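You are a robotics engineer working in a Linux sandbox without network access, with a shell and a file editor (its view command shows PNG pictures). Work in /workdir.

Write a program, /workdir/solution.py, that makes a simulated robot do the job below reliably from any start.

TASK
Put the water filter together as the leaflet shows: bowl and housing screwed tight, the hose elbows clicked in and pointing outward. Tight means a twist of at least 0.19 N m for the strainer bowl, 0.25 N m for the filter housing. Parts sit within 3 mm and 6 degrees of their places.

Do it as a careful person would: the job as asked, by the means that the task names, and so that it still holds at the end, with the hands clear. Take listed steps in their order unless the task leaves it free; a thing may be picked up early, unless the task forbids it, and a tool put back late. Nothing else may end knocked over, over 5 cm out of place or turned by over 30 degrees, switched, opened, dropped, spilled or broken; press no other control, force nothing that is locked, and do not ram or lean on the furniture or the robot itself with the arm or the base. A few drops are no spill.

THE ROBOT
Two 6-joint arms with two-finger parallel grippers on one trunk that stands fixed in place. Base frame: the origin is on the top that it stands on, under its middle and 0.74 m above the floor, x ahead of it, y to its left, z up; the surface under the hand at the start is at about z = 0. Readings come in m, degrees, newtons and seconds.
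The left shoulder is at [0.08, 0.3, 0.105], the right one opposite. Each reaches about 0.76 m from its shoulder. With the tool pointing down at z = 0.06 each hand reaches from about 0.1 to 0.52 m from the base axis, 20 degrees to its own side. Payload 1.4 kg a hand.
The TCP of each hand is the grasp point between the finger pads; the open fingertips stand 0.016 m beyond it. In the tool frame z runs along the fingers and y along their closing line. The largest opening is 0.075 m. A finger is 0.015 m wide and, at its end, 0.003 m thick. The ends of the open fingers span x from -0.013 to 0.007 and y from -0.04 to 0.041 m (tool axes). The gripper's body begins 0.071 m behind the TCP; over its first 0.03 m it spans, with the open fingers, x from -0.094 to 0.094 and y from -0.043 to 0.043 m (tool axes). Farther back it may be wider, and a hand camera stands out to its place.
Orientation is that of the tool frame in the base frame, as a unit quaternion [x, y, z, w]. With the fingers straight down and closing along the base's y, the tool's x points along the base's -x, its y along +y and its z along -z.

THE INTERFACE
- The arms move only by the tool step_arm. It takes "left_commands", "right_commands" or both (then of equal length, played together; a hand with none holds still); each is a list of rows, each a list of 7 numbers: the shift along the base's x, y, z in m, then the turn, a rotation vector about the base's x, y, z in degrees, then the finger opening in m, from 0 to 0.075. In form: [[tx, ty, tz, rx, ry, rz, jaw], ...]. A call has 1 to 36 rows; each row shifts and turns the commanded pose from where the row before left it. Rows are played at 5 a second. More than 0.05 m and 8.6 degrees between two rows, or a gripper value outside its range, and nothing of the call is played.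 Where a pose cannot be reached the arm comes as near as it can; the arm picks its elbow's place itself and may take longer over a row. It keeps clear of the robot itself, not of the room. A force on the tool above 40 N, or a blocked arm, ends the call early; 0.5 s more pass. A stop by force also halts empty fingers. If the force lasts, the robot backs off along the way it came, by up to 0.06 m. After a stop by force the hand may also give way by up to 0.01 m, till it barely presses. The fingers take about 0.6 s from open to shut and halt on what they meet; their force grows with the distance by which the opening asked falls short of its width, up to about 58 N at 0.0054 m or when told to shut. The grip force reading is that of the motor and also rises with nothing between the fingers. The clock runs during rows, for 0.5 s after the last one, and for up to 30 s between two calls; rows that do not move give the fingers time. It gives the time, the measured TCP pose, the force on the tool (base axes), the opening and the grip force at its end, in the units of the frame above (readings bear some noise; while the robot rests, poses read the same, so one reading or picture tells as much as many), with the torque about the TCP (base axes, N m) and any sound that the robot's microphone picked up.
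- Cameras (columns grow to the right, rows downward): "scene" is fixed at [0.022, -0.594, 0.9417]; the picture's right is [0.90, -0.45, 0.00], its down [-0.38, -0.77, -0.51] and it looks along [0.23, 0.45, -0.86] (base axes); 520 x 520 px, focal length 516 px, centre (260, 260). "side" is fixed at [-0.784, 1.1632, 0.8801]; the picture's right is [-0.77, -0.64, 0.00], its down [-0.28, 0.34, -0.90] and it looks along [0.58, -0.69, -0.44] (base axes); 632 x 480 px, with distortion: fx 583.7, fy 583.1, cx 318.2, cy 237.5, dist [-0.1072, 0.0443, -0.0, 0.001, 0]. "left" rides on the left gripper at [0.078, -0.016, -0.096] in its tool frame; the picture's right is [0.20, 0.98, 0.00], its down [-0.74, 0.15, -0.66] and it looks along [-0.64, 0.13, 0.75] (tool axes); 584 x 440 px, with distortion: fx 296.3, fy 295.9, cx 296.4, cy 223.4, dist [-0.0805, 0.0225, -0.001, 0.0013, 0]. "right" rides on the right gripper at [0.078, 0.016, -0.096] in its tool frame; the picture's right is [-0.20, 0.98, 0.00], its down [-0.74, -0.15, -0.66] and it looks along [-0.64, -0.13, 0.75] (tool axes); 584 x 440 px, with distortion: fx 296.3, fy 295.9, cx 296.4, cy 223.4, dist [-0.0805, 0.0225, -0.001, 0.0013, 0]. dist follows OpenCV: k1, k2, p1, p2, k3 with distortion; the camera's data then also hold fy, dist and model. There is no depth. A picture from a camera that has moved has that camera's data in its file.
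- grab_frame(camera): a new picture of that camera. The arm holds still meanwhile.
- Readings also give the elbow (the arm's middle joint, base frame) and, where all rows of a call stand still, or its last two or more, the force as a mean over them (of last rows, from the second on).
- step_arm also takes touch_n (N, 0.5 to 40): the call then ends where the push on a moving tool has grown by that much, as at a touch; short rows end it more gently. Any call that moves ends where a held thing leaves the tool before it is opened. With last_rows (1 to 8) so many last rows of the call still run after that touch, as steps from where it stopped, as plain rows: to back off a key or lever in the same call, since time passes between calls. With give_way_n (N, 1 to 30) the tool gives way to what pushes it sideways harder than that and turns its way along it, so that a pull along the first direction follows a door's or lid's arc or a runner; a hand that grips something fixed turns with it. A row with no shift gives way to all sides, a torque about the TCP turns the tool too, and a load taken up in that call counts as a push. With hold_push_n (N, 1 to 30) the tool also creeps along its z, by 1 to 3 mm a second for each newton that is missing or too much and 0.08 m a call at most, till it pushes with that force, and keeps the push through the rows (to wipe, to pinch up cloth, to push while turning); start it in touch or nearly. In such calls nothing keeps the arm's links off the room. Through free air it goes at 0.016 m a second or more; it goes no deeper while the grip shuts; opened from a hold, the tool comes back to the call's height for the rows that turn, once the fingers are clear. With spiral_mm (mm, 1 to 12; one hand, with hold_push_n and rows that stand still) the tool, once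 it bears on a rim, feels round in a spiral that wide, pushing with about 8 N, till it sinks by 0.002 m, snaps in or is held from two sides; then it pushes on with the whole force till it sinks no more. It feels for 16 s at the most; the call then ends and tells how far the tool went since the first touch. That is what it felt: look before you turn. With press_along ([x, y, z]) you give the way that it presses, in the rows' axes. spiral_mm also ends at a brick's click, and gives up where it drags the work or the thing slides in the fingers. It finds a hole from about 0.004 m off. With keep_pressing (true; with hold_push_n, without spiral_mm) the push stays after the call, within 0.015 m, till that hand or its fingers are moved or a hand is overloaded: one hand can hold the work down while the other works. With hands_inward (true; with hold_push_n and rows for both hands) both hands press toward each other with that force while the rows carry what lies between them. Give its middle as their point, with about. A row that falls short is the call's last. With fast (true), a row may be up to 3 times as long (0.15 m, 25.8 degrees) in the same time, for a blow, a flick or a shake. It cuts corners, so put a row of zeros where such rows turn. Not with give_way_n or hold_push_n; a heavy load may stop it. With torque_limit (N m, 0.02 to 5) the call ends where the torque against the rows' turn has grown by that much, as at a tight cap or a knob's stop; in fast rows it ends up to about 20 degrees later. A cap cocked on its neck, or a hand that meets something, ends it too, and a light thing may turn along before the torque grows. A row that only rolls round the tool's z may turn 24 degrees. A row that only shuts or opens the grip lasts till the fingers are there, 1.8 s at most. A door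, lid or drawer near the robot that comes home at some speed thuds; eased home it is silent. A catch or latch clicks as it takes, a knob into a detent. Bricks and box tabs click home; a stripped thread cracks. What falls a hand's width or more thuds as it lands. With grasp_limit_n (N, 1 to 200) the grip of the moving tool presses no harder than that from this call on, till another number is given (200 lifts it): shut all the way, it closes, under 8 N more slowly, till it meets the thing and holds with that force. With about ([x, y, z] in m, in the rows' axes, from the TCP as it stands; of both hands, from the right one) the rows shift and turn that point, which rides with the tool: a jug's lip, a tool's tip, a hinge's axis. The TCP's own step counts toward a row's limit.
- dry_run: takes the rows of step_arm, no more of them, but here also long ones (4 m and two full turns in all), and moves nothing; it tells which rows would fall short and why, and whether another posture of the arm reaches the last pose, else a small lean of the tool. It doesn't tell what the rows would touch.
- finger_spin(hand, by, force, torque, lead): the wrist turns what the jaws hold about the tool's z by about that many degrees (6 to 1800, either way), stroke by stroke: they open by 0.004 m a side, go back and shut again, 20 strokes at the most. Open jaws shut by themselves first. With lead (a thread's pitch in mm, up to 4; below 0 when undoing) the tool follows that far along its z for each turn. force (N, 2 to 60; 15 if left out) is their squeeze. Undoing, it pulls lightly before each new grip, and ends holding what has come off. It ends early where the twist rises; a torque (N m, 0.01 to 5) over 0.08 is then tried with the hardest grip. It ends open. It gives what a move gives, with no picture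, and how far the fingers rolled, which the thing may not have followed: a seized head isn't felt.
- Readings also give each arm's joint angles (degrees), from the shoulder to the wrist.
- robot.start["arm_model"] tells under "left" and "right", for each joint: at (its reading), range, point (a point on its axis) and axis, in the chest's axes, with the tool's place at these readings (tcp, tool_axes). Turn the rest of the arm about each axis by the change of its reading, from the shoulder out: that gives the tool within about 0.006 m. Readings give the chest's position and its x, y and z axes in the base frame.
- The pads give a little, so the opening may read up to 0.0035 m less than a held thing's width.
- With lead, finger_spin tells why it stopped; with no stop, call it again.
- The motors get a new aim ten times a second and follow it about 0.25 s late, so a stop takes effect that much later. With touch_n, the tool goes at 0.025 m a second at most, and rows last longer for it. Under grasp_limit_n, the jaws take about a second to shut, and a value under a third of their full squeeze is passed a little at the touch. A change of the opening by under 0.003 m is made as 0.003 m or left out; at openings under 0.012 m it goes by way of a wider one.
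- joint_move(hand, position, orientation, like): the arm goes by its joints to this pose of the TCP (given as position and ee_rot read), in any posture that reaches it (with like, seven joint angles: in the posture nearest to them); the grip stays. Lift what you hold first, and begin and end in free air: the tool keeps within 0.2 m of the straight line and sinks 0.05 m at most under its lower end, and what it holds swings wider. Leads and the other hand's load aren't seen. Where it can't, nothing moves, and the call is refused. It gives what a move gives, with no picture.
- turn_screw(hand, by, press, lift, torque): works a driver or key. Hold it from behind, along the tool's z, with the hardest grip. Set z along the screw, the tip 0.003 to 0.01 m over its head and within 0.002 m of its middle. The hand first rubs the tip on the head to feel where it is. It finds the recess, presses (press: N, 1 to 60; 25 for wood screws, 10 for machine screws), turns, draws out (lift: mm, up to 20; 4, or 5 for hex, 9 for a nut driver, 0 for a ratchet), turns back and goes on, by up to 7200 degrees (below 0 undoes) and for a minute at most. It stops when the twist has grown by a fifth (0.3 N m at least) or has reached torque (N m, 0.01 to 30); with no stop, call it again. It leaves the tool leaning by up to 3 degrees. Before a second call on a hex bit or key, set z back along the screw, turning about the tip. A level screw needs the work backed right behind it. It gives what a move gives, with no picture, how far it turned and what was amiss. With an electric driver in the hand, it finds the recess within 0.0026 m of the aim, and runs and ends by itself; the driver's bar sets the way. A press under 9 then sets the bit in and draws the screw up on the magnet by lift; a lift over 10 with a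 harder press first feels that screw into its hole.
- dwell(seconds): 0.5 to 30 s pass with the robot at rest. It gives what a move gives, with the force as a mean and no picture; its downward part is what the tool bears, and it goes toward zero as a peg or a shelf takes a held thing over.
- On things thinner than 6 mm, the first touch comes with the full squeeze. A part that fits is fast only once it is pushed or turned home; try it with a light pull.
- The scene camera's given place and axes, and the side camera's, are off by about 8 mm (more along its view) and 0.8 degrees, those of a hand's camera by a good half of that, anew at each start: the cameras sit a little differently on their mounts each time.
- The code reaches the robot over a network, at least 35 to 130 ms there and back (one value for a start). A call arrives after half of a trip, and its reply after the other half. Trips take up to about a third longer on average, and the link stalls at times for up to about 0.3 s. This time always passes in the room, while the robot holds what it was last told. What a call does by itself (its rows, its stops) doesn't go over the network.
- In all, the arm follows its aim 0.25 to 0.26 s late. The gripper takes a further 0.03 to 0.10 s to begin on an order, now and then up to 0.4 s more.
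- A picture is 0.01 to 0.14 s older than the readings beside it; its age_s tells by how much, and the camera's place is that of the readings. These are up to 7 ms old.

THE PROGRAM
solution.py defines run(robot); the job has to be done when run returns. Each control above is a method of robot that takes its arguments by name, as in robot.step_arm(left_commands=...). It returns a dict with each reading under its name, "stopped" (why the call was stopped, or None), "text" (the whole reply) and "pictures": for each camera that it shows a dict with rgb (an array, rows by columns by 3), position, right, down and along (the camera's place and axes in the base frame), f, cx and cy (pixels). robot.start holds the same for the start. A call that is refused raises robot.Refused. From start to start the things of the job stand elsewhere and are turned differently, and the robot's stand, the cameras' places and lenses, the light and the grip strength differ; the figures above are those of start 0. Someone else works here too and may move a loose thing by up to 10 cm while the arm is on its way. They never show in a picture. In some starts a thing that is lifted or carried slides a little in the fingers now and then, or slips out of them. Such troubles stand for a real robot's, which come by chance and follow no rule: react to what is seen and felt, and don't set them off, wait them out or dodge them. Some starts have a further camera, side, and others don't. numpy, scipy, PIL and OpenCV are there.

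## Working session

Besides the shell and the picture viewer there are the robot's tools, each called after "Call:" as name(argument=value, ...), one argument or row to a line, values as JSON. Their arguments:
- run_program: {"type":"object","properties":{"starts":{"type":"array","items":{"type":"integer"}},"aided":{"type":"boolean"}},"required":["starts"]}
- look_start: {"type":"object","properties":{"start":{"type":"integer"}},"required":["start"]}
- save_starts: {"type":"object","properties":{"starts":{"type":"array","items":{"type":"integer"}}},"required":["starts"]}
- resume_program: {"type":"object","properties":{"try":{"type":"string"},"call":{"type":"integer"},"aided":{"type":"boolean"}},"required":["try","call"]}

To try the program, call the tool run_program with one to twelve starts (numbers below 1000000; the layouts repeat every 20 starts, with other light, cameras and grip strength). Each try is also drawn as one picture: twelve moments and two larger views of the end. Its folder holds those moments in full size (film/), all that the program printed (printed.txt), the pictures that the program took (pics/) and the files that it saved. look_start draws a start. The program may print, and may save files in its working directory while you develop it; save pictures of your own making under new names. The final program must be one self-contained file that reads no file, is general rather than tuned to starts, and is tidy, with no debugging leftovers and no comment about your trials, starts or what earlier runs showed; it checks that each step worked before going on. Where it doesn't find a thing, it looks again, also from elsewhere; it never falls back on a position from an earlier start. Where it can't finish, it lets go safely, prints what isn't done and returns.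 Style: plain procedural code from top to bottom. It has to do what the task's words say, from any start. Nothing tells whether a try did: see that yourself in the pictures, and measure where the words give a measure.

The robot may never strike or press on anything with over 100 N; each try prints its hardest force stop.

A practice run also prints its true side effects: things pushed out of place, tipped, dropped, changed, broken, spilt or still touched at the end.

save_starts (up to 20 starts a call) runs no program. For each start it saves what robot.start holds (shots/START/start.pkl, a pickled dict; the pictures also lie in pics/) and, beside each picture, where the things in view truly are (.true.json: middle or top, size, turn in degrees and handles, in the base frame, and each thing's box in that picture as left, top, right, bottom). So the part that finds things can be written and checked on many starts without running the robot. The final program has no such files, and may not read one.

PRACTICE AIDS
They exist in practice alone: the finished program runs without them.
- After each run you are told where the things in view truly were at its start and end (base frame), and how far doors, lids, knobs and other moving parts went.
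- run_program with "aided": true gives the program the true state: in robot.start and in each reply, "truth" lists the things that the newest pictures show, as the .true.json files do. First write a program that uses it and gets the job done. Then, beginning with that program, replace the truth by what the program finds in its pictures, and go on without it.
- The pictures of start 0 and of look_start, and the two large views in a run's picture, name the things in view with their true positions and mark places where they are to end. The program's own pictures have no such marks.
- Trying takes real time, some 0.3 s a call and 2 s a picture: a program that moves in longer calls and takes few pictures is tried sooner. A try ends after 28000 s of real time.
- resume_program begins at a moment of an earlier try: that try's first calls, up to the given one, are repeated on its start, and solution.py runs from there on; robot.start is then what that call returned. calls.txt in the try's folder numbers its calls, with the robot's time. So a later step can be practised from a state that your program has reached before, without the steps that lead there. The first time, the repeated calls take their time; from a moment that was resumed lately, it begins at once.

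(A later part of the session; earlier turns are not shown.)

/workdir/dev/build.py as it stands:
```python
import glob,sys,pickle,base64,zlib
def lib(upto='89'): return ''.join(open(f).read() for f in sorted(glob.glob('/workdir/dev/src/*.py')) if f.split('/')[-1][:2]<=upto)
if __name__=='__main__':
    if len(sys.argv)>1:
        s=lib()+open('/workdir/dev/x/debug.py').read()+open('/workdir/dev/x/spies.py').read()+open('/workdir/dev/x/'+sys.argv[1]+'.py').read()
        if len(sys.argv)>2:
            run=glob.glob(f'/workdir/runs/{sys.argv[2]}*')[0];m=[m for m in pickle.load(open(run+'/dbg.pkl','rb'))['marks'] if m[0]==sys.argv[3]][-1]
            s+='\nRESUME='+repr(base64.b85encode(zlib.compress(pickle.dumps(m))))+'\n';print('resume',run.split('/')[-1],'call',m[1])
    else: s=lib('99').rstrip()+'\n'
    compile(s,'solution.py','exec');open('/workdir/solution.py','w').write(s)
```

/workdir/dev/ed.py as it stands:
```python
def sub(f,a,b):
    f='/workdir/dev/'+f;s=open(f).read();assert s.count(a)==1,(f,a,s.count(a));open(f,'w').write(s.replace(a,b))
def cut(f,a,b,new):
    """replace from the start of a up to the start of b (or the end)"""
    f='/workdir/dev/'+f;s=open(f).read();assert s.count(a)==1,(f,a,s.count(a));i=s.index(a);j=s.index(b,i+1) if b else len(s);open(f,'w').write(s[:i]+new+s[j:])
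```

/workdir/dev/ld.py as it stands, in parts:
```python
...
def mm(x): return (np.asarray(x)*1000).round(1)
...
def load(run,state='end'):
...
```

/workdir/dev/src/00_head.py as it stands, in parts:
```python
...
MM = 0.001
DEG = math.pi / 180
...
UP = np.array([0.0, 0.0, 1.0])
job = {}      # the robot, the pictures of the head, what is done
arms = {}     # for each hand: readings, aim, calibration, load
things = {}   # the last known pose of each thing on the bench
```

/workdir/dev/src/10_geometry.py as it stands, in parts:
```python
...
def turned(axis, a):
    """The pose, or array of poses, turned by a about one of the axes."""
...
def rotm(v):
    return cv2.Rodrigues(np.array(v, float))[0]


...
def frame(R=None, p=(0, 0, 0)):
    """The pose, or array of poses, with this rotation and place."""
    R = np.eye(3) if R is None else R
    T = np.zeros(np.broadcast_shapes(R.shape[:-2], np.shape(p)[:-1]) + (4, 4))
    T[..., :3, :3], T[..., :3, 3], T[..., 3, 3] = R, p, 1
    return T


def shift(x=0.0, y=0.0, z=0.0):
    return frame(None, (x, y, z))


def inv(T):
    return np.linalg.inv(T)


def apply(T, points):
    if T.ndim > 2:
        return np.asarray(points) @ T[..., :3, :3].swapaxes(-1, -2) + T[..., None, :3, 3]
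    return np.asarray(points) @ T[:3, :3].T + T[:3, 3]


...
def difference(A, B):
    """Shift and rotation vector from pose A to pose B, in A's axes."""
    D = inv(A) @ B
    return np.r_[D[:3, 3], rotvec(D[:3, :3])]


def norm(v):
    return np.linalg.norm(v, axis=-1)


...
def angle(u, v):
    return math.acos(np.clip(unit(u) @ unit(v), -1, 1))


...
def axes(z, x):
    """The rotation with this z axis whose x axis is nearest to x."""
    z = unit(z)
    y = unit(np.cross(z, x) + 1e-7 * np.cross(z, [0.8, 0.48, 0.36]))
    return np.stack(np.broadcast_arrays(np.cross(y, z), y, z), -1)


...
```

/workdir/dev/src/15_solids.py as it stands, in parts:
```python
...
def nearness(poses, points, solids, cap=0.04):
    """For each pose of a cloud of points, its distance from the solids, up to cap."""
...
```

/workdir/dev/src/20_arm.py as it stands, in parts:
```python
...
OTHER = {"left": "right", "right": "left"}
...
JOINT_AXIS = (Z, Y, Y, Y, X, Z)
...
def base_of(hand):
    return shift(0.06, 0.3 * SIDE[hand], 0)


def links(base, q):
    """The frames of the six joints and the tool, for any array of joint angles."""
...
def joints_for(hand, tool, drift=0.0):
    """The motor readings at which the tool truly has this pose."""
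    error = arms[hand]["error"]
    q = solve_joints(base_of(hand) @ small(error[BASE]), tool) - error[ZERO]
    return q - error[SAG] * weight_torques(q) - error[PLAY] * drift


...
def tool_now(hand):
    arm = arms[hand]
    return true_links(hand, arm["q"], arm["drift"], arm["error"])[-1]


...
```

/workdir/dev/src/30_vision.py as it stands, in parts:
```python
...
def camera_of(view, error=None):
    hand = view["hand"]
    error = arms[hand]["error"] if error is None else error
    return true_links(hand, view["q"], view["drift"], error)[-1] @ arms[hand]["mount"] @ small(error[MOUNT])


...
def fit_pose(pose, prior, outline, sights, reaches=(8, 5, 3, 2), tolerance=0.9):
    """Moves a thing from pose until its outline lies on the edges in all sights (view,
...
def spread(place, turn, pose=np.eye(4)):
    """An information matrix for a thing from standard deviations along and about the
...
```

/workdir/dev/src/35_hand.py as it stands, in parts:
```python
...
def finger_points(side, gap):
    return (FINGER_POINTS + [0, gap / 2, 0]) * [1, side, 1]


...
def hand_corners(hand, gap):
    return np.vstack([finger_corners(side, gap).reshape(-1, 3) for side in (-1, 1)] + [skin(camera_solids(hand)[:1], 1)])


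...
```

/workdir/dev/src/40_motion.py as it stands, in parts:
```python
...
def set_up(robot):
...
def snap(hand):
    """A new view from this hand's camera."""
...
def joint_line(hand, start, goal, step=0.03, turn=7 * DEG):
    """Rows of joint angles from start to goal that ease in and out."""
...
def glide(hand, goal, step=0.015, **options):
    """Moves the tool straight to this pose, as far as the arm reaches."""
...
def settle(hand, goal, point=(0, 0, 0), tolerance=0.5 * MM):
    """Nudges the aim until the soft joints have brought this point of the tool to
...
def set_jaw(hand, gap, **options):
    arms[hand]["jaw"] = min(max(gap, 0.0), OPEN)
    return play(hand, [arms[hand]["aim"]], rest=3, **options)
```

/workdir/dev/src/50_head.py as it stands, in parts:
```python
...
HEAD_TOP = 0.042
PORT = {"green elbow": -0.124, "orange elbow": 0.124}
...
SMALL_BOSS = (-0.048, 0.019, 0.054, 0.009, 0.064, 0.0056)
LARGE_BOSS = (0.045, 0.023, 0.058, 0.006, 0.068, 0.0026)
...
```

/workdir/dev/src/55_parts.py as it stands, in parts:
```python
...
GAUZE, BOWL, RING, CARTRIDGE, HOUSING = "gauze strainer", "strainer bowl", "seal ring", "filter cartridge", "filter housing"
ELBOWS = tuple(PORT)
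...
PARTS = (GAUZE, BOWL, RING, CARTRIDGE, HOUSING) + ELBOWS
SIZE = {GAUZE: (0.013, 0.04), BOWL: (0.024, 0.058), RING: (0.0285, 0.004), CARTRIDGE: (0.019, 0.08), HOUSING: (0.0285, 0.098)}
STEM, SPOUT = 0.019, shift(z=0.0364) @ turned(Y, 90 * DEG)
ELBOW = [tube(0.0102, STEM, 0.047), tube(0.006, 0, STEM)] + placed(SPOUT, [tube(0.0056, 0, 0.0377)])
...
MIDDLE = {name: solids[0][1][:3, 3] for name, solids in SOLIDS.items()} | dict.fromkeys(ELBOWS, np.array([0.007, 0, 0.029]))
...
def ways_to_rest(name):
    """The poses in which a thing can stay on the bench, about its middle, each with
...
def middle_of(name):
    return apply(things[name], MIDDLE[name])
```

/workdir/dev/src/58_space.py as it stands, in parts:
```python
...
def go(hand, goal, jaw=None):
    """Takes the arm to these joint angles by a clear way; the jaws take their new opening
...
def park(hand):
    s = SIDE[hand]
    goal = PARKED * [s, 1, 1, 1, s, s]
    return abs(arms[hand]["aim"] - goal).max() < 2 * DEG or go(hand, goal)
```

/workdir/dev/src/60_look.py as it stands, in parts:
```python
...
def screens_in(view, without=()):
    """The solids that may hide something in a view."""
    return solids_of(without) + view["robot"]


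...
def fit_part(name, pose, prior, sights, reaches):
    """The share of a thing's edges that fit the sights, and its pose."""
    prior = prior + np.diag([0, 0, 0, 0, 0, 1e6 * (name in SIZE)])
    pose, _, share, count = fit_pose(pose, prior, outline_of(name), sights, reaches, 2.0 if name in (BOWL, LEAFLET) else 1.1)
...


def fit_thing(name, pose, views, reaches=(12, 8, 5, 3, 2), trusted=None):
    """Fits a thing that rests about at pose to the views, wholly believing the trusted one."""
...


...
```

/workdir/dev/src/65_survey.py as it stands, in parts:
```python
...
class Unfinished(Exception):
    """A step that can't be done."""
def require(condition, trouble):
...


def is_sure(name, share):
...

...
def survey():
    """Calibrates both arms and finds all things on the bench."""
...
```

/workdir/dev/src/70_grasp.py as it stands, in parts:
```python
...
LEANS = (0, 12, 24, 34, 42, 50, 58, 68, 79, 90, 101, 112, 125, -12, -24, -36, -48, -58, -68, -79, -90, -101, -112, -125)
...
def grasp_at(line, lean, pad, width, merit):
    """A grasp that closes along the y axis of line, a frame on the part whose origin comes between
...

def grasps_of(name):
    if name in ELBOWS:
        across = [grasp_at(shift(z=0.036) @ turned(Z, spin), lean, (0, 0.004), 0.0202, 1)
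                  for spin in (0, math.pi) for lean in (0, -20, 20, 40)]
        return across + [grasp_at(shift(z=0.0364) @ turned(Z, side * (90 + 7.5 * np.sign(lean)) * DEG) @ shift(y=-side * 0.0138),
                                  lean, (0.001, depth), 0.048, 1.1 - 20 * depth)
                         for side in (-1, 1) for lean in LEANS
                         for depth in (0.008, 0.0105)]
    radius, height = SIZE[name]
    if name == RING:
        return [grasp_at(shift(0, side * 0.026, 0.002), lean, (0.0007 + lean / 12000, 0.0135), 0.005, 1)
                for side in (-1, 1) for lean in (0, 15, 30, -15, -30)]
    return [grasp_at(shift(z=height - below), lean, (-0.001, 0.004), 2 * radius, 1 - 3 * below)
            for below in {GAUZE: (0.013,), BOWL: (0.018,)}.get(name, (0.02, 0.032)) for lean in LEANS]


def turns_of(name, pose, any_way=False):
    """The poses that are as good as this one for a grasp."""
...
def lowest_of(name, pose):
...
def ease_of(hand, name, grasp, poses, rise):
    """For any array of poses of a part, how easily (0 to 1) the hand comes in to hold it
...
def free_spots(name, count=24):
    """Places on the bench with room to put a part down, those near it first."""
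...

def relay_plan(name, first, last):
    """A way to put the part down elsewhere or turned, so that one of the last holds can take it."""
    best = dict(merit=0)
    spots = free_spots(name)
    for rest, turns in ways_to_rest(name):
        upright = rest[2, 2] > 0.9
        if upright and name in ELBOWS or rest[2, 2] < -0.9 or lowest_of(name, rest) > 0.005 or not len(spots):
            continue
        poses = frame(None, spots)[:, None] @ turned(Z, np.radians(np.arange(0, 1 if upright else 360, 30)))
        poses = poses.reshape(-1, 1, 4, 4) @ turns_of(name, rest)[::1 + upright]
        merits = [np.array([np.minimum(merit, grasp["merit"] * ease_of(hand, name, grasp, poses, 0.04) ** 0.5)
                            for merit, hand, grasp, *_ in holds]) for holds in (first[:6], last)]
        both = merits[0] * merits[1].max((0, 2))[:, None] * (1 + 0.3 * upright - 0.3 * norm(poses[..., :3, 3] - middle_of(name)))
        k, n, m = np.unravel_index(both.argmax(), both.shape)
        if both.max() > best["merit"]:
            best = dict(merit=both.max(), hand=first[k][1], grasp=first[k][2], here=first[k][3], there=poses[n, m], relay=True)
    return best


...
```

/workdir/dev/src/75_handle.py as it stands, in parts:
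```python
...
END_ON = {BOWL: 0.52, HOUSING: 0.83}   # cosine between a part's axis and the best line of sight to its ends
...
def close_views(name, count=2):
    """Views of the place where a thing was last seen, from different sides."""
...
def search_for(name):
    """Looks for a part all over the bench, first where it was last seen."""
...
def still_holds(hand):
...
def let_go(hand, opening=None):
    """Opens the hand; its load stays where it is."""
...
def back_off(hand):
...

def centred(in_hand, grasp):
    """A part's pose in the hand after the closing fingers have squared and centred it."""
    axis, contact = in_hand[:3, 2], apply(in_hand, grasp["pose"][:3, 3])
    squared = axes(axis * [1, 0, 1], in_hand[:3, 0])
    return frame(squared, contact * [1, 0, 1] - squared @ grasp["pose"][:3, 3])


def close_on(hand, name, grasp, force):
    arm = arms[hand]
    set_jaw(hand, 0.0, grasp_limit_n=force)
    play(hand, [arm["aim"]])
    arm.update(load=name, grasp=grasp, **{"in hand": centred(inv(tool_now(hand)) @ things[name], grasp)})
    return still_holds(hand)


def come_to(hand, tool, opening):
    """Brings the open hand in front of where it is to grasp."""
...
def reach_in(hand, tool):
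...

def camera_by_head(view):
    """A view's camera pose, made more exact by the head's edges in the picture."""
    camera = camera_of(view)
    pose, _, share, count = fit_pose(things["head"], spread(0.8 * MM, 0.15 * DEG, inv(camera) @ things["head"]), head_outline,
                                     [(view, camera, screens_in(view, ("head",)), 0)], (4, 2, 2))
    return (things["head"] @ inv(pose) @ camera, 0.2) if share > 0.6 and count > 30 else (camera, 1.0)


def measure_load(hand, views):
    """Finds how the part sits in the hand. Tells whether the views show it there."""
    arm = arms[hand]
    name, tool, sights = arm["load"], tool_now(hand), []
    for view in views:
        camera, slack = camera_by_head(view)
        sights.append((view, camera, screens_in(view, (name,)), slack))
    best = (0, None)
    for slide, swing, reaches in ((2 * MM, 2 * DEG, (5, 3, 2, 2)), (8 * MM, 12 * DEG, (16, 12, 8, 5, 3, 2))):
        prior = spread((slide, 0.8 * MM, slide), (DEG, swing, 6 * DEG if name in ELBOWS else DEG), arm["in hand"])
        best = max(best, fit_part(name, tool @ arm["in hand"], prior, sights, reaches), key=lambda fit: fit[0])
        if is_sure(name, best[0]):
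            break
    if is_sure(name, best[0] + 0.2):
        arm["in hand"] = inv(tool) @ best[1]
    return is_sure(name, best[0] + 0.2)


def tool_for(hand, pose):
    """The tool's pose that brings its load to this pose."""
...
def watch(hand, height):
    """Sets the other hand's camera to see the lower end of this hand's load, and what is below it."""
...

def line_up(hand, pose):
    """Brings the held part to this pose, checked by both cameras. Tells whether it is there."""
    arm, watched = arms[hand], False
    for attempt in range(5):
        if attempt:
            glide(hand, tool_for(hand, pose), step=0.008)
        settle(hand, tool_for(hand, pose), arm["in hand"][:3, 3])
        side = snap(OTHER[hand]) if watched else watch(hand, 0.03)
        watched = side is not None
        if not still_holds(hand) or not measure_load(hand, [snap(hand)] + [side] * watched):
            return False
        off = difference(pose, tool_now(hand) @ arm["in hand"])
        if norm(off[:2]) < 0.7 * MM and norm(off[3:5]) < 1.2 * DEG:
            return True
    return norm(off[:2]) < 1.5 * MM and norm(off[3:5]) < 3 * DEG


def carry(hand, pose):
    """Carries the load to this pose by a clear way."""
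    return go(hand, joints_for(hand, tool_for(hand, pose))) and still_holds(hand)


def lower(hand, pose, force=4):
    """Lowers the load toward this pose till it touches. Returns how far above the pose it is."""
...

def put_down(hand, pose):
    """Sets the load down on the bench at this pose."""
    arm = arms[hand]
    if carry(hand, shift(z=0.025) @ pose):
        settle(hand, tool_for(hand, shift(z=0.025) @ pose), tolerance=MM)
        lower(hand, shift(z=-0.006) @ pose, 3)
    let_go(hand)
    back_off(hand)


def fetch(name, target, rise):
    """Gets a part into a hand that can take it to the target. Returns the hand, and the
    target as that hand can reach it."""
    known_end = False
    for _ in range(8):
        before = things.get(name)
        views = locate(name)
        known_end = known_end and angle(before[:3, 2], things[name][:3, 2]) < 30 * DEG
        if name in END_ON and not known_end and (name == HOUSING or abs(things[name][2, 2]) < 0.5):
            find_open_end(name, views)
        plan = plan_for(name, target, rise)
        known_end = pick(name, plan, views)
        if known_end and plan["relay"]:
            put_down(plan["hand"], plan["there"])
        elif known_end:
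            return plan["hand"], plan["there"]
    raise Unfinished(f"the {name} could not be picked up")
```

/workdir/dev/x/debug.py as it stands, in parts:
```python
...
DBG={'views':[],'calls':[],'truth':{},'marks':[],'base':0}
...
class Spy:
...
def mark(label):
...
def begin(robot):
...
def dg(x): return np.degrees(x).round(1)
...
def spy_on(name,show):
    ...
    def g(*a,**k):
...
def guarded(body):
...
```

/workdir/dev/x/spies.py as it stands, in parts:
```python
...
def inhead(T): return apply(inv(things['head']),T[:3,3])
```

```bash
cd /workdir/dev; head -12 ../runs/017_start0/printed.txt | cut -c1-200; cat > t26.py <<'E'
from ld import *
for run,h in (('012','left'),('017','right')):
    D=pickle.load(open(glob.glob(f'/workdir/runs/{run}*')[0]+'/dbg.pkl','rb'))
    for i,(name,kw,r) in enumerate(D['calls']):
        c=kw.get(h+'_commands')
        if c and len(c)>12 and c[0][6]==0 and abs(c[3][5]+6)<0.7:
            R=Rotation.from_quat(r[h+'_ee_rot']).as_matrix();T=np.array(r[h+'_ft_torque']);F=np.array(r[h+'_mean force'])
            print(run,i,T,round(T@R[:,2]/R[2,2],2),F,r[h+'_grasp_force'])
E
python3 t26.py
cat > x/e13.py <<'E'
def body(robot):
    at=begin(robot)
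    for name in ELBOWS:
        seat=things['head']@shift(PORT[name],0,0.034)
        hand,there=fetch(name,seat,0.02);mark(name+' held')
        hover=shift(z=0.016)@there
        assert carry(hand,hover) and line_up(hand,hover);mark(name+' over')
        print('lower',mm(lower(hand,shift(z=-0.012)@there,3)),arms[hand]['force']);snap(OTHER[hand])
        let_go(hand);snap(OTHER[hand]);print(mm(inhead(things[name])));back_off(hand)
        views=close_views(name);sh,pose=fit_thing(name,things[name],views);things[name]=pose
        P=inv(things['head'])@pose;print(sh,mm(P[:3,3]),P[:3,2],P[:3,0]);mark(name+' in')
run=guarded(body)
E
python3 build.py e13 017 'housing tight'
```

```text
  find_open_end [(0, -0.0), (1, 0.0), (2, 3.0), (3, 3.0)]
  plan_for filter housing right merit 0.43 lean -101 w57 RELAY to [ 0.47 -0.33  0.03] z[-0.5 -0.9  0. ]
  close_on True gap 56.3 force 40.4
   [ 432 stop: stopped in row 9 (right hand): the force on the tool changed by as much as was asked; the   ]
  plan_for filter housing right merit 0.76 lean 42 w57
  close_on True gap 55.8 force 40.1
== mark housing held call 458 view 8
  measure_load True views [9, 8] vs nominal [-0.1  0.3  0.3] [ 0.7 -1.6 -0.5]
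  measure_load True views [11, 10] vs nominal [-1.2 -0.1  0.5] [-0.4 -0.4 -0.5]
  measure_load True views [13, 12] vs nominal [-0.6  0.1  0. ] [-0.4 -0.6 -0.5]
  measure_load True views [15, 14] vs nominal [-0.1  0.7  0.1] [-0.4 -0.6 -0.5]
  measure_load True views [17, 16] vs nominal [-0.2  0.1  0.2] [-0.4 -1.  -0.5]
012 15 [0.06 0.03 0.03] 0.04 [-0.33 -0.55  1.65] 16.9
012 29 [0.1  0.05 0.04] 0.06 [-0.31 -0.47  1.41] 16.8
012 36 [-0.13 -0.18  0.02] -0.03 [-0.99  0.26  2.6 ] 16.6
012 49 [0.1  0.19 0.04] 0.09 [ 0.49 -0.94  2.54] 16.3
012 62 [0.01 0.15 0.05] 0.08 [ 0.6  -0.26  1.46] 17.1
012 76 [0.07 0.1  0.05] 0.08 [ 0.53 -1.36  4.79] 17.2
012 89 [0.15 0.14 0.07] 0.11 [ 0.15 -0.58  3.6 ] 16.4
012 101 [-0.05 -0.03  0.53] 0.52 [-0.63 -0.32  2.72] 17.8
012 114 [0.03 0.05 0.42] 0.43 [-0.83 -0.94  0.78] 17.3
017 148 [-0.31  0.13  0.08] 0.17 [0.16 0.79 1.78] 14.9
017 152 [-0.26 -0.01 -0.02] 0.06 [-0.72  0.24  1.16] 10.7
017 156 [-0.05  0.01  0.04] 0.05 [-0.28 -0.61  0.88] 8.6
017 161 [ 0.03 -0.02  0.  ] -0.01 [-1.01 -1.26  0.76] 11.4
017 165 [ 0.03 -0.06  0.03] 0.02 [-1.04 -1.29  0.71] 11.4
017 171 [-0.32 -0.11 -0.02] 0.08 [-1.33  0.32  1.13] 15.4
017 176 [ 0.01 -0.04 -0.03] -0.03 [-0.98 -0.69  0.29] 10.7
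017 181 [ 0.17  0.02 -0.01] -0.06 [-0.32 -0.82  0.84] 8.7
017 186 [-0.01  0.07  0.01] 0.01 [0.75 0.06 2.02] 11.5
017 190 [-0.32  0.04  0.01] 0.1 [-0.04  0.89  1.42] 10.9
017 195 [-0.19  0.    0.  ] 0.06 [-1.15 -0.41  0.62] 11.6
017 200 [-0.27  0.03  0.03] 0.11 [-0.25  1.    0.97] 10.8
017 205 [-0.25  0.09  0.35] 0.42 [0.88 0.26 0.96] 11.9
017 210 [-0.21  0.01  0.33] 0.39 [-0.68 -0.76  0.28] 12.4
017 215 [-0.24  0.11  0.39] 0.46 [-0.29 -1.26  0.19] 13.7
017 220 [0.37 0.03 0.62] 0.51 [ 0.58 -2.17  0.26] 17.9
resume 017_start0 call 629
```

Call:
resume_program(
  try="017_start0",
  call=629,
)

```text
start 0: the program ran to its end; ended at 1390 s after 46 calls; force stops 0; side effects: none; picture: runs/018_start0/film.png
truly, at the start (base frame, m): gauze strainer middle [0.287, 0.211, 0.02], turned -105.0 degrees; seal ring middle [0.271, -0.29, 0.02], turned 65.0 degrees; filter cartridge middle [0.287, -0.459, 0.04], turned 159.0 degrees; strainer bowl middle [0.162, 0.207, 0.024], turned 65.0 degrees; filter housing middle [0.502, -0.279, 0.029], turned -43.0 degrees; hose elbow middle [0.26, 0.431, 0.008], turned 85.0 degrees; hose elbow middle [0.219, 0.08, 0.014], turned 53.0 degrees; elbow block middle [0.375, 0.29, 0.013], turned -90.0 degrees; seal rest middle [0.271, -0.29, 0.009], turned -115.0 degrees; filter leaflet middle [0.591, 0.039, 0.133], turned -82.0 degrees
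truly, at the end (base frame, m): gauze strainer middle [0.3, 0.047, 0.074], turned -135.0 degrees; seal ring middle [0.3, -0.045, 0.044], turned 19.0 degrees; filter cartridge middle [0.301, -0.045, 0.098], turned -123.0 degrees; strainer bowl middle [0.3, 0.048, 0.071], turned 128.0 degrees; filter housing middle [0.3, -0.045, 0.095], turned -71.0 degrees; hose elbow middle [0.289, 0.116, 0.048], turned 37.0 degrees; hose elbow middle [0.219, 0.08, 0.014], turned 53.0 degrees; elbow block middle [0.375, 0.29, 0.013], turned -90.0 degrees; filter leaflet middle [0.591, 0.039, 0.133], turned -82.0 degrees; seal rest middle [0.271, -0.29, 0.009], turned -115.0 degrees
  plan_for green elbow left merit 0.41 lean -68 w48
  close_on True gap 47.4 force 22.6
== mark green elbow held call 650 view 3
  measure_load True views [4, 3] vs nominal [ 0.6 -0.2  1.1] [ 0.9 -0.4  0.3]
== mark green elbow over call 660 view 5
   [ 661 stop: stopped in row 6 (left hand): the force on the tool changed by as much as was asked; the c  ]
lower 18.0 [ 0.2 -1.3 -0.7]
[-122.6   -0.2   40. ]
0.4774193548387097 [-123.2    1.3   32.8] [-0.0284 -0.0595  0.9978] [ 0.5387 -0.8418 -0.0349]
== mark green elbow in call 669 view 9
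Traceback (most recent call last):
  File "solution.py", line 1888, in run
    try: body(robot)
         ~~~~^^^^^^^
  File "solution.py", line 1907, in body
    hand,there=fetch(name,seat,0.02);mark(name+' held')
               ~~~~~^^^^^^^^^^^^^^^^
  File "solution.py", line 1796, in fetch
    plan = plan_for(name, target, rise)
  File "solution.py", line 1882, in g
    n=len(DBG['calls']);r=f(*a,**k);s=show(r,len(DBG['calls'])-n,*a,**k)
                          ~^^^^^^^^
  File "solution.py", line 1524, in plan_for
    require(first, f"no hand can get at the {name}")
    ~~~~~~~^^^^^^^^^^^^^^^^^^^^^^^^^^^^^^^^^^^^^^^^^
  File "solution.py", line 1329, in require
    raise Unfinished(trouble)
<run_path>.Unfinished: no hand can get at the orange elbow
```

```bash
cd /workdir/dev; python3 t24.py 018 "[3,4,5,6,7,8]" "(-0.124,0,0.058)" 200 2 4 && cp /tmp/a.png /tmp/b.png && python3 t21.py 018 "ELBOWS[1]" "[9,10]" && python3 -c "
import cv2,numpy as np
a=cv2.imread('/tmp/a.png');b=cv2.imread('/tmp/b.png');b[400:800,800:1600]=a[:400,:800];cv2.imwrite('/tmp/a.png',b)" && echo ok
```

```text
ok
```

View /tmp/a.png

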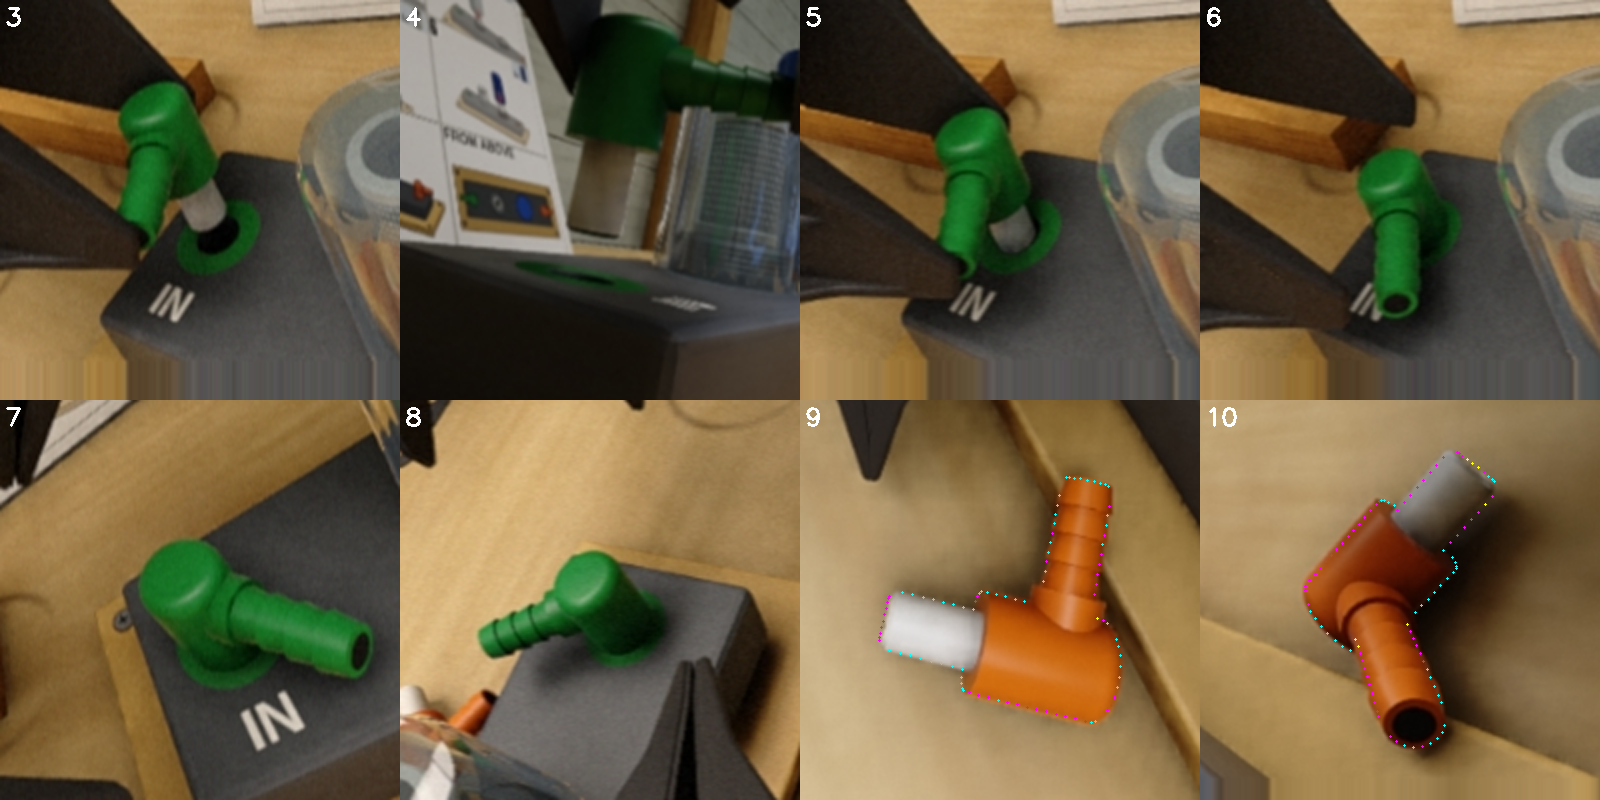

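```bash
cd /workdir/dev; cat > t27.py <<'E'
from ld import *
D,V=load('018')
print(D['calls'][661-629-1][2]['text'][:700]); print(D['calls'][661-629-1][2].keys())
def room(g):
    P=np.vstack([finger_points(s,g['width']+0.003) for s in(-1,1)])
    Q=np.vstack([finger_points(s,g['opening']) for s in(-1,1)])
    return mm([nearness(g['pose'][None],P,ELBOW)[0],nearness(np.array([g['pose']@shift(z=-k) for k in np.arange(0,.03,.003)]),Q,ELBOW).min()])
for nm,o,w,dirs in (('C',(0,0,0.0225),0.0202,((0,0,1),(0,0,-1))),('F',(0,0,0.009),0.012,((0,0,1),(0,0,-1))),('D',(0.028,0,0.0364),0.011,((1,0,0),(-1,0,0))),('E',(0,0,0.0235),0.047,((1,0,0),(-1,0,0)))):
    for x in dirs:
        line=frame(axes((0,1,0),x),o)
        print(nm,x,[(lean,*map(float,room(grasp_at(line,lean,(0.001,0.011),w,1)))) for lean in(-30,-15,0,15,30,45)])
E
python3 t27.py
```

```text
time: 1352.1
left_position: [0.2764, 0.1287, 0.0861]
left_ee_rot: [0.441, 0.691, -0.35, 0.453]
left_force: [0.2, -1.3, -0.7]
left_ft_torque: [-0.02, 0.01, 0.0]
left_finger_gap: 0.0474
left_grasp_force: 21.4
left_joint angles: [12.2, -30.3, 0.0, 159.0, -3.9, 37.2, -23.7]
left_elbow: [-0.051, 0.324, 0.3329]
right_position: [0.3118, 0.0566, 0.1512]
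right_ee_rot: [-0.312, 0.904, 0.178, 0.232]
right_force: [-0.3, 0.0, -0.3]
right_ft_torque: [-0.02, 0.05, -0.02]
right_finger_gap: 0.001
right_grasp_force: 0.1
right_joint angles: [52.3, 14.4, 0.0, 86.3, 45.4, 87.6, 15.0]
right_elbow: [0.112, -0.2319, 0.361]
left joints allow a turn about the tool's z of: [90.0, -150.0]
chest position: [-0.0, -0.0001
dict_keys(['stopped', 'text', 'time', 'left_position', 'left_ee_rot', 'left_force', 'left_ft_torque', 'left_finger_gap', 'left_grasp_force', 'left_joint angles', 'left_elbow', 'right_position', 'right_ee_rot', 'right_force', 'right_ft_torque', 'right_finger_gap', 'right_grasp_force', 'right_joint angles', 'right_elbow', "left joints allow a turn about the tool's z of", 'chest position', 'chest axes', 'stopped in row 6 (left hand)'])
C (0, 0, 1) [(-30, 1.3, 1.3), (-15, -0.1, -0.1), (0, -0.6, -0.6), (15, -4.1, -4.1), (30, -2.8, -3.4), (45, -4.3, -4.3)]
C (0, 0, -1) [(-30, 0.7, 0.5), (-15, 1.5, 2.0), (0, 1.4, 3.3), (15, 1.4, 3.1), (30, 1.4, 2.2), (45, 1.4, 1.6)]
F (0, 0, 1) [(-30, 1.6, 4.7), (-15, 1.1, 4.1), (0, -1.2, 4.1), (15, -2.6, 2.2), (30, -2.4, -1.9), (45, -3.1, -4.9)]
F (0, 0, -1) [(-30, -0.1, 4.4), (-15, 1.5, 5.1), (0, 1.6, 6.1), (15, 1.5, 6.1), (30, 1.5, 5.3), (45, 1.5, 5.0)]
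D (1, 0, 0) [(-30, 1.5, 7.9), (-15, 1.4, 7.9), (0, 1.5, 7.9), (15, 1.4, 7.9), (30, 1.4, 7.9), (45, 1.4, 7.9)]
D (-1, 0, 0) [(-30, 1.5, 7.9), (-15, 1.4, 7.7), (0, 1.5, 3.6), (15, -1.9, -1.9), (30, -7.0, -3.6), (45, -7.4, -3.9)]
E (1, 0, 0) [(-30, 1.5, 8.0), (-15, 1.5, 8.0), (0, 1.5, 8.0), (15, 1.5, 8.0), (30, 1.5, 8.0), (45, 1.5, 8.0)]
E (-1, 0, 0) [(-30, 1.5, 8.0), (-15, 1.5, 8.0), (0, 1.5, 8.0), (15, 1.5, 8.0), (30, 1.5, 8.0), (45, 1.5, 8.0)]
```

```bash
cd /workdir/dev; python3 - <<'E'
from ed import *
f='src/70_grasp.py'
cut(f,'def grasps_of(name):','    radius, height = SIZE[name]','''def elbow_grasps():
    """Grasps across an upright elbow's body; from its back to its spout's tip; and, for one that
    lies awkwardly, across its body, across its spout and from end to end."""
    upright = [grasp_at(shift(z=0.036) @ turned(Z, spin), lean, (0, 0.004), 0.0202, 1)
               for spin in (0, math.pi) for lean in (0, -10, 10, -20, 20, 30, 40)]
    lengthwise = [grasp_at(shift(z=0.0364) @ turned(Z, side * (90 + 7.5 * np.sign(lean)) * DEG) @ shift(y=-side * 0.0138),
                           lean, (0.001, depth), 0.048, 1.1 - 20 * depth)
                  for side in (-1, 1) for lean in LEANS for depth in (0.008, 0.0105)]
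    lying = [grasp_at(frame(axes((0, side, 0), back), place), lean, (0.001, 0.011), width, merit)
             for place, back, width, merit in (((0, 0, 0.0225), -UP, 0.0202, 0.8), ((0.028, 0, 0.0364), (1, 0, 0), 0.011, 0.6),
                                               ((0, 0, 0.0235), (1, 0, 0), 0.047, 0.7), ((0, 0, 0.0235), (-1, 0, 0), 0.047, 0.7))
             for side in (-1, 1) for lean in (0, -15, 15, 30)]
    return upright, lengthwise, lying


def grasps_of(name):
    if name in ELBOWS:
        return sum(elbow_grasps(), [])
''')
f='src/75_handle.py'
cut(f,'def centred(','def close_on','''def centred(in_hand, grasp):
    """A part's pose in the hand after the closing fingers have squared and centred it."""
    contact = in_hand @ grasp["pose"]
    squared = rotm(np.cross(contact[:3, 1], [0, 1, 0])) @ contact[:3, :3]
    return frame(squared, contact[:3, 3] * [1, 0, 1]) @ inv(grasp["pose"])


''')
cut(f,'def camera_by_head','def measure_load','''def sight_by_head(view, name):
    """Like sight_of, with the camera's pose made more exact by the head's edges in the picture."""
    camera, screens = camera_of(view), screens_in(view, (name,))
    pose, _, share, count = fit_pose(things["head"], spread(0.8 * MM, 0.15 * DEG, inv(camera) @ things["head"]), head_outline,
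                                     [(view, camera, screens_in(view, ("head",)), 0)], (4, 2, 2))
    return (view, things["head"] @ inv(pose) @ camera, screens, 0.2) if share > 0.6 and count > 30 else (view, camera, screens, 1.0)


''')
sub(f,'''    name, tool, sights = arm["load"], tool_now(hand), []
    for view in views:
        camera, slack = camera_by_head(view)
        sights.append((view, camera, screens_in(view, (name,)), slack))
    best = (0, None)
''','''    name, tool, best = arm["load"], tool_now(hand), (0, None)
    sights = [sight_by_head(view, name) for view in views]
''')
cut(f,'def line_up','def carry','''def line_up(hand, pose, play):
    """Brings the held part to this pose, checked by both cameras. Tells whether it is there,
    give or take that play. The clear bowl doesn't show against the head: it goes by its grasp."""
    arm, watched = arms[hand], False
    for attempt in range(5):
        if attempt:
            glide(hand, tool_for(hand, pose), step=0.008)
        settle(hand, tool_for(hand, pose), arm["in hand"][:3, 3], play / 2)
        if arm["load"] != BOWL:
            side = snap(OTHER[hand]) if watched else watch(hand, 0.03)
            watched = side is not None
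            if not still_holds(hand) or not measure_load(hand, [snap(hand)] + [side] * watched):
                return False
        off = difference(pose, tool_now(hand) @ arm["in hand"])
        off = max(norm(off[:2]), 0.03 * norm(off[3:5]))
        if off < play * (0.8 + 0.2 * attempt):
            break
    return still_holds(hand) and off < 2 * play


''')
cut(f,'def put_down','def fetch','''def put_down(hand, pose=None):
    """Sets the load down on the bench at this pose, or else right below; looks for one that has slipped out."""
    name = arms[hand]["load"]
    if pose is not None and still_holds(hand) and carry(hand, shift(z=0.025) @ pose):
        settle(hand, tool_for(hand, shift(z=0.025) @ pose), tolerance=MM)
    if still_holds(hand):
        now = tool_now(hand) @ arms[hand]["in hand"]
        lower(hand, shift(z=-0.008 - lowest_of(name, now)) @ now, 3)
        let_go(hand)
        back_off(hand)
    else:
        let_go(hand)
        search_for(name)


def set_aside(hand):
    """Puts the load down at a free spot, lying if its open end has to be told again."""
    arm = arms[hand]
    name, best = arm["load"], (0, None)
    for rest, poses in resting_poses(name):
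        ease = ease_of(hand, name, dict(arm["grasp"], pose=inv(arm["in hand"])), poses, 0.04)
        ease = ease * (1 if (rest[2, 2] > 0.9) != (name in END_ON) else 0.3)
        best = max(best, (ease.max(), poses.reshape(-1, 4, 4)[ease.argmax()]), key=lambda option: option[0])
    put_down(hand, best[1])


''')
f='src/70_grasp.py'
cut(f,'def relay_plan','        merits = [','''def resting_poses(name):
    """For each way in which a part can be put down: that way, and its poses at the free
    spots, with those that look alike in one row."""
    spots = free_spots(name)
    for rest, _ in ways_to_rest(name):
        upright = rest[2, 2] > 0.9
        if len(spots) and not (upright and name in ELBOWS or rest[2, 2] < -0.9 or lowest_of(name, rest) > 0.005):
            poses = frame(None, spots)[:, None] @ turned(Z, np.radians(np.arange(0, 1 if upright else 360, 30)))
            yield rest, poses.reshape(-1, 1, 4, 4) @ turns_of(name, rest)[::1 + upright]


def relay_plan(name, first, last):
    """A way to put the part down elsewhere or turned, so that one of the last holds can take it."""
    best = dict(merit=0)
    for rest, poses in resting_poses(name):
''')
sub(f,'(1 + 0.3 * upright -','(1 + 0.3 * (rest[2, 2] > 0.9) -')
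E
cat > src/80_screw.py <<'E'
# ---------------------------------------------------------------- the parts' places on the head

# For each part: its place along the head; the height of its lower end when it is home, and where it
# is let go; and the heights of the narrow places on its way down, each with the play that it has there.
WAY_DOWN = {GAUZE: (SMALL_BOSS[0], 0.054, 0.054, [(0.064, 0.9 * MM)]),
            BOWL: (SMALL_BOSS[0], 0.042, 0.051, [(0.094, 2 * MM), (0.054, MM)]),
            RING: (LARGE_BOSS[0], 0.042, 0.0575, [(0.062, 0.9 * MM)]),
            CARTRIDGE: (LARGE_BOSS[0], 0.058, 0.058, [(0.068, 0.9 * MM)]),
            HOUSING: (LARGE_BOSS[0], 0.046, 0.053, [(0.138, 2 * MM), (0.058, MM)])} | {
    name: (x, HEAD_TOP - STEM, 0.034, [(HEAD_TOP, 0.8 * MM)]) for name, x in PORT.items()}
HOVER = 0.009


def seat_of(name):
    x, height, _, _ = WAY_DOWN[name]
    return things["head"] @ shift(x, 0, height) @ turned(Z, math.pi * (x < 0))


def at_height(pose, height):
    return shift(z=height - pose[2, 3]) @ pose


def find_on_head(name, guess):
    """Looks at a part that should be about at this pose on the head. Returns how far
    it is off its seat, or None if it doesn't show there."""
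    things[name], views = guess, []
    for _ in range(2):
        views += close_views(name)
        prior = spread((3 * MM, 3 * MM, 5 * MM), (4 * DEG, 4 * DEG, 15 * DEG), shift(*-MIDDLE[name]))
        share, pose = fit_part(name, guess, prior, [sight_by_head(view, name) for view in views], (12, 8, 5, 3, 2)) if views else (0, None)
        if is_sure(name, share + 0.1):
            things[name] = pose
            return difference(seat_of(name), pose)
    return None


def is_home(name):
    off = find_on_head(name, seat_of(name))
    return off is not None and norm(off[:3]) < 2.5 * MM and norm(off[3:6 if name in ELBOWS else 5]) < 4.5 * DEG


# ---------------------------------------------------------------- screwing

STROKE_STEP = 6 * DEG
TIGHT = {BOWL: 0.19, HOUSING: 0.25}
TWIST_DOUBT = 0.15   # how much of a twist that is read may be the joints' friction, in N m
MOST_TURNS = 5.5


def longest_run(good):
    """The first index and the length of the longest run of True."""
    edges = np.flatnonzero(np.diff(np.r_[0, good, 0].astype(int))).reshape(-1, 2)
    return max(((a, b - a) for a, b in edges), key=lambda run: run[1], default=(0, 0))


def plan_strokes(name):
    """The hand and grasp that can turn an upright part farthest clockwise, and the tool's poses along that stroke."""
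    radius, height = SIZE[name]
    poses = frame(None, things[name][:3, 3]) @ turned(Z, -np.arange(0, 4 * math.pi, STROKE_STEP))
    best = (0, None, None, None)
    for hand in arms:
        for lean in (0, 8, 16, 25, -8, -16, 35):
            grasp = grasp_at(shift(z=height - 0.016), lean, (-0.001, 0.004), 2 * radius, 1)
            ease = np.tile(ease_of(hand, name, grasp, poses[:len(poses) // 2], 0.01), 2)
            first, count = longest_run(ease > 0.45)
            merit = min(count, 24) * (1 - abs(lean) / 70) * ease[first:first + count].sum() / max(count, 1)
            if merit > best[0]:
                first += max(count - 26, 0) // 2
                best = (merit, hand, grasp, poses[first:first + min(count, 26)] @ grasp["pose"])
    require(best[0] > 2, f"no hand can turn the {name}")
    return best[1:]


def stroke(hand, grasp, tools, force, press):
    """Grips, takes the tool through its poses while it presses down by so much, lets go and
    turns back. Returns the twist that it met at the end; None if the fingers found nothing."""
    arm = arms[hand]
    settle(hand, tools[0], tolerance=1.2 * MM)
    set_jaw(hand, 0.0, grasp_limit_n=force)
    play(hand, list(joints_for(hand, shift(z=-press) @ tools)))
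    along = tool_now(hand)[:3, 2]
    twist = min(arm["torque"][2], arm["torque"] @ along / along[2]) if abs(arm["gap"] - grasp["width"]) < 0.005 else None
    set_jaw(hand, grasp["opening"])
    back = joints_for(hand, tools)
    play(hand, list(back[norm(back - arm["aim"]).argmin()::-1]))
    return twist


def feel_top(hand, name):
    """How far above its place the top of a part is that stands below this hand."""
    top = seat_of(name)[2, 3] + SIZE[name][1]
    set_jaw(hand, 0.0, grasp_limit_n=30)
    start = tool_now(hand)

    def height():
        return apply(tool_now(hand), hand_corners(hand, 0.0))[:, 2].min() - top

    glide(hand, shift(z=-height() - 0.006) @ start, step=0.004, touch_n=4)
    felt = height()
    glide(hand, start, step=0.008)
    return felt


def screw_tight(name):
    """Screws a part on that stands on its thread. The fingers' squeeze limits the twist: they slip, and
    grip a little harder each time. Tells whether the part is tight and home; if not, it is left loose."""
    things[name], job["level"] = at_height(seat_of(name), WAY_DOWN[name][2]), 0.0
    hand, grasp, tools = plan_strokes(name)
    require(come_to(hand, tools[0], grasp["opening"]), f"the hand doesn't get to the {name} to turn it")
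    force, turns, tight = 13, 0, False
    if reach_in(hand, tools[0]):
        while turns < MOST_TURNS and not tight:
            twist = stroke(hand, grasp, tools, force, 2.5 * MM)
            if twist is None:
                break
            tight = twist > TIGHT[name] + TWIST_DOUBT
            force = min(force * (1.2 if twist > TWIST_DOUBT else 1), 50)
            turns += (len(tools) - 1) * STROKE_STEP / (2 * math.pi) * (0.3 if twist > TWIST_DOUBT else 1)
    back_off(hand)
    if tight and abs(feel_top(hand, name)) < 2.5 * MM:
        things[name] = seat_of(name)
        return True
    if turns and come_to(hand, tools[-1], grasp["opening"]) and reach_in(hand, tools[-1]):
        for _ in range(int(min(turns + 1, 4) * 2 * math.pi / ((len(tools) - 1) * STROKE_STEP)) + 1):
            stroke(hand, grasp, tools[::-1], 45, 0.0)
        back_off(hand)
    return False


# ---------------------------------------------------------------- turning an elbow outward and clicking it in

STIFFNESS = np.array([80, 80, 80, 10, 10, 10])   # of the joints, in N m a radian


def plan_twist(name, off):
    """The hand and grasp that turn an elbow, which sits in its port and is off by this angle,
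    nearest to outward, and its turns on the way."""
    best = (-math.inf, None, None, None)
    for way in (off, off - math.copysign(2 * math.pi, off)):
        turns = np.linspace(way, 0, int(abs(way) / STROKE_STEP) + 2)
        for hand in arms:
            for grasp in elbow_grasps()[0]:
                ease = grasp["merit"] * ease_of(hand, name, grasp, seat_of(name) @ turned(Z, turns), 0.01)
                count = np.argmin(np.r_[ease > 0.15, False])
                merit = ease[:count].min() - 0.15 * abs(way) - 3 * abs(turns[count - 1]) if count else -math.inf
                best = max(best, (merit, hand, grasp, turns[:count]), key=lambda plan: plan[0])
    require(best[1], f"no hand can turn the {name}")
    return best[1:]


def push(hand, forces):
    """Pushes straight down with each of these forces in turn, till something clicks. The
    aim leads each joint by what its share of the force bends it. Tells whether it clicked."""
    arm, rest = arms[hand], arms[hand]["aim"]
    frames = links(base_of(hand), arm["q"])
    lead = np.array([T[:3, axis] @ np.cross(frames[-1][:3, 3] - T[:3, 3], -UP) for T, axis in zip(frames, JOINT_AXIS)]) / STIFFNESS
    for force in forces:
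        reply = play(hand, joint_line(hand, arm["aim"], rest + force * lead, 0.004, 1.5 * DEG), rest=3)
        clicked = "click" in reply["text"]
        if clicked or reply["cut"]:
            break
    play(hand, joint_line(hand, arm["aim"], rest, 0.008, 3 * DEG))
    return clicked


def click_in(name):
    """Turns an elbow that stands in its port outward and pushes it home. Tells whether it is there."""
    clicked, job["level"] = False, 0.0
    guess = at_height(frame(axes(UP, things[name][:3, 0]), seat_of(name)[:3, 3]), HEAD_TOP - STEM + 2 * MM)
    for _ in range(5):
        off = find_on_head(name, guess)
        if off is None:
            return False
        if clicked and norm(off[:3]) < 2.5 * MM and norm(off[3:]) < 4 * DEG:
            return True
        hand, grasp, turns = plan_twist(name, off[5])
        tools = shift(z=off[2]) @ seat_of(name) @ turned(Z, turns) @ grasp["pose"]
        require(come_to(hand, tools[0], grasp["opening"]), f"the hand doesn't get to the {name} to turn it")
        if reach_in(hand, tools[0]) and close_on(hand, name, grasp, 45):
            play(hand, list(joints_for(hand, tools)))
            settle(hand, tools[-1])
            if abs(turns[-1]) < DEG and measure_load(hand, [snap(hand)]):
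                clicked = push(hand, (8, 14, 20, 26, 32)) or clicked
        arms[hand]["grasp"] = grasp
        let_go(hand)
        back_off(hand)
        guess = things[name]
    return False


E
cat > src/85_steps.py <<'E'
# ---------------------------------------------------------------- the steps of the leaflet

def bring_down(hand, there):
    """Lines the load up over each narrow place and lowers it to where it is to be let go.
    Tells whether it got there."""
    name = arms[hand]["load"]
    _, _, free, narrows = WAY_DOWN[name]
    for height, play in narrows:
        over = at_height(there, height + HOVER)
        if lower(hand, over) > 0.004 or not line_up(hand, over, play):
            return False
    close = at_height(there, narrows[-1][0] + 2 * MM)
    if lower(hand, close) < 2 * MM:
        settle(hand, tool_for(hand, close), arms[hand]["in hand"][:3, 3])
    left = lower(hand, at_height(there, free - 2 * MM)) - 2 * MM
    for _ in range(2 * (name != RING)):
        if left > 2.5 * MM:
            glide(hand, shift(z=-3 * MM) @ tool_now(hand), step=0.002)
            left = (tool_now(hand) @ arms[hand]["in hand"])[2, 3] - free
    return still_holds(hand) and left < {BOWL: 0.01, HOUSING: 0.004}.get(name, 0.005 if name in ELBOWS else 0.003)


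def set_on(name):
    """Fetches a part and leaves it on the head. Tells whether that worked; if not, the part is on the bench."""
    _, _, free, narrows = WAY_DOWN[name]
    lowest, top = free + 0.008 * (name == RING), narrows[0][0] + HOVER + 0.004
    hand, there = fetch(name, at_height(seat_of(name), lowest), top - lowest)
    above = at_height(there, top)
    for _ in range(3):
        if not carry(hand, above):
            break
        if bring_down(hand, there):
            let_go(hand)
            back_off(hand)
            return True
        if still_holds(hand):
            glide(hand, shift(z=top - (tool_now(hand) @ arms[hand]["in hand"])[2, 3]) @ tool_now(hand), step=0.005)
    set_aside(hand)
    return False


def install(name):
    finish = screw_tight if name in TIGHT else click_in if name in ELBOWS else is_home
    for _ in range(4):
        if set_on(name) and finish(name):
            return
    raise Unfinished(f"the {name} doesn't go into its place")


E
cat > src/90_run.py <<'E'
def withdraw():
    """Puts down what the hands still hold and takes them away from the work."""
    for hand, arm in arms.items():
        try:
            if still_holds(hand):
                set_aside(hand)
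            park(hand)
        except (Unfinished, job["robot"].Refused) as trouble:
            print(f"The {hand} hand stays where it is: {trouble}")


def run(robot):
    set_up(robot)
    to_do = list(PARTS)
    try:
        survey()
        while to_do:
            install(to_do[0])
            to_do.pop(0)
    except (Unfinished, robot.Refused) as trouble:
        print(f"Stopped: {trouble}. Not fitted: {', '.join(to_do)}.")
    withdraw()
    if not to_do:
        print("The filter is put together.")
E
cat >> x/spies.py <<'E'
spy_on('find_on_head',lambda r,n,name,*a:f'{name} '+('None' if r is None else f'{mm(r[:3])} {dg(r[3:])}'))
spy_on('feel_top',lambda r,n,*a:str(mm(r)))
spy_on('plan_strokes',lambda r,n,name:f"{r[0]} {len(r[2])} lean {dg(angle(r[1]['pose'][:3,2],-UP))}")
spy_on('plan_twist',lambda r,n,name,off:f"{r[0]} {dg(r[2][0])}..{dg(r[2][-1])} lean {dg(angle(r[1]['pose'][:3,2],-UP))*np.sign(r[1]['pose'][2,0])}")
spy_on('push',lambda r,n,*a:f'{r} {n}')
spy_on('line_up',lambda r,n,*a:'' if r else 'FAILED')
spy_on('bring_down',lambda r,n,hand,there:f"{r} at {mm(apply(inv(seat_of(arms[hand]['load'])),(tool_now(hand)@arms[hand]['in hand'])[:3,3]))}")
spy_on('search_for',lambda r,n,name:f'{name} {mm(middle_of(name))}')
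spy_on('set_aside',lambda r,n,*a:'done')
_stroke=stroke
def stroke(*a):
    r=_stroke(*a);print('  twist',r if r is None else round(r,2),end=';');return r
E
cat > x/e14.py <<'E'
_push=push
def push(hand,forces):
    n=len(DBG['calls']);mark('push');r=_push(hand,forces)
    for _,kw,x in DBG['calls'][n-1:]:
        if hand+'_position' in x: print('   ',x[hand+'_position'],x[hand+'_ee_rot'],x.get(hand+'_mean force'),x[hand+'_ft_torque'],[l for l in x['text'].split('\n') if not l.startswith(('left','right','chest','time'))])
    return r
def body(robot):
    at=begin(robot)
    print(click_in(ELBOWS[0]));mark('green done')
    install(ELBOWS[1]);mark('orange done')
run=guarded(body)
E
python3 build.py e14 018 'green elbow in'
```

```text
resume 018_start0 call 669
```

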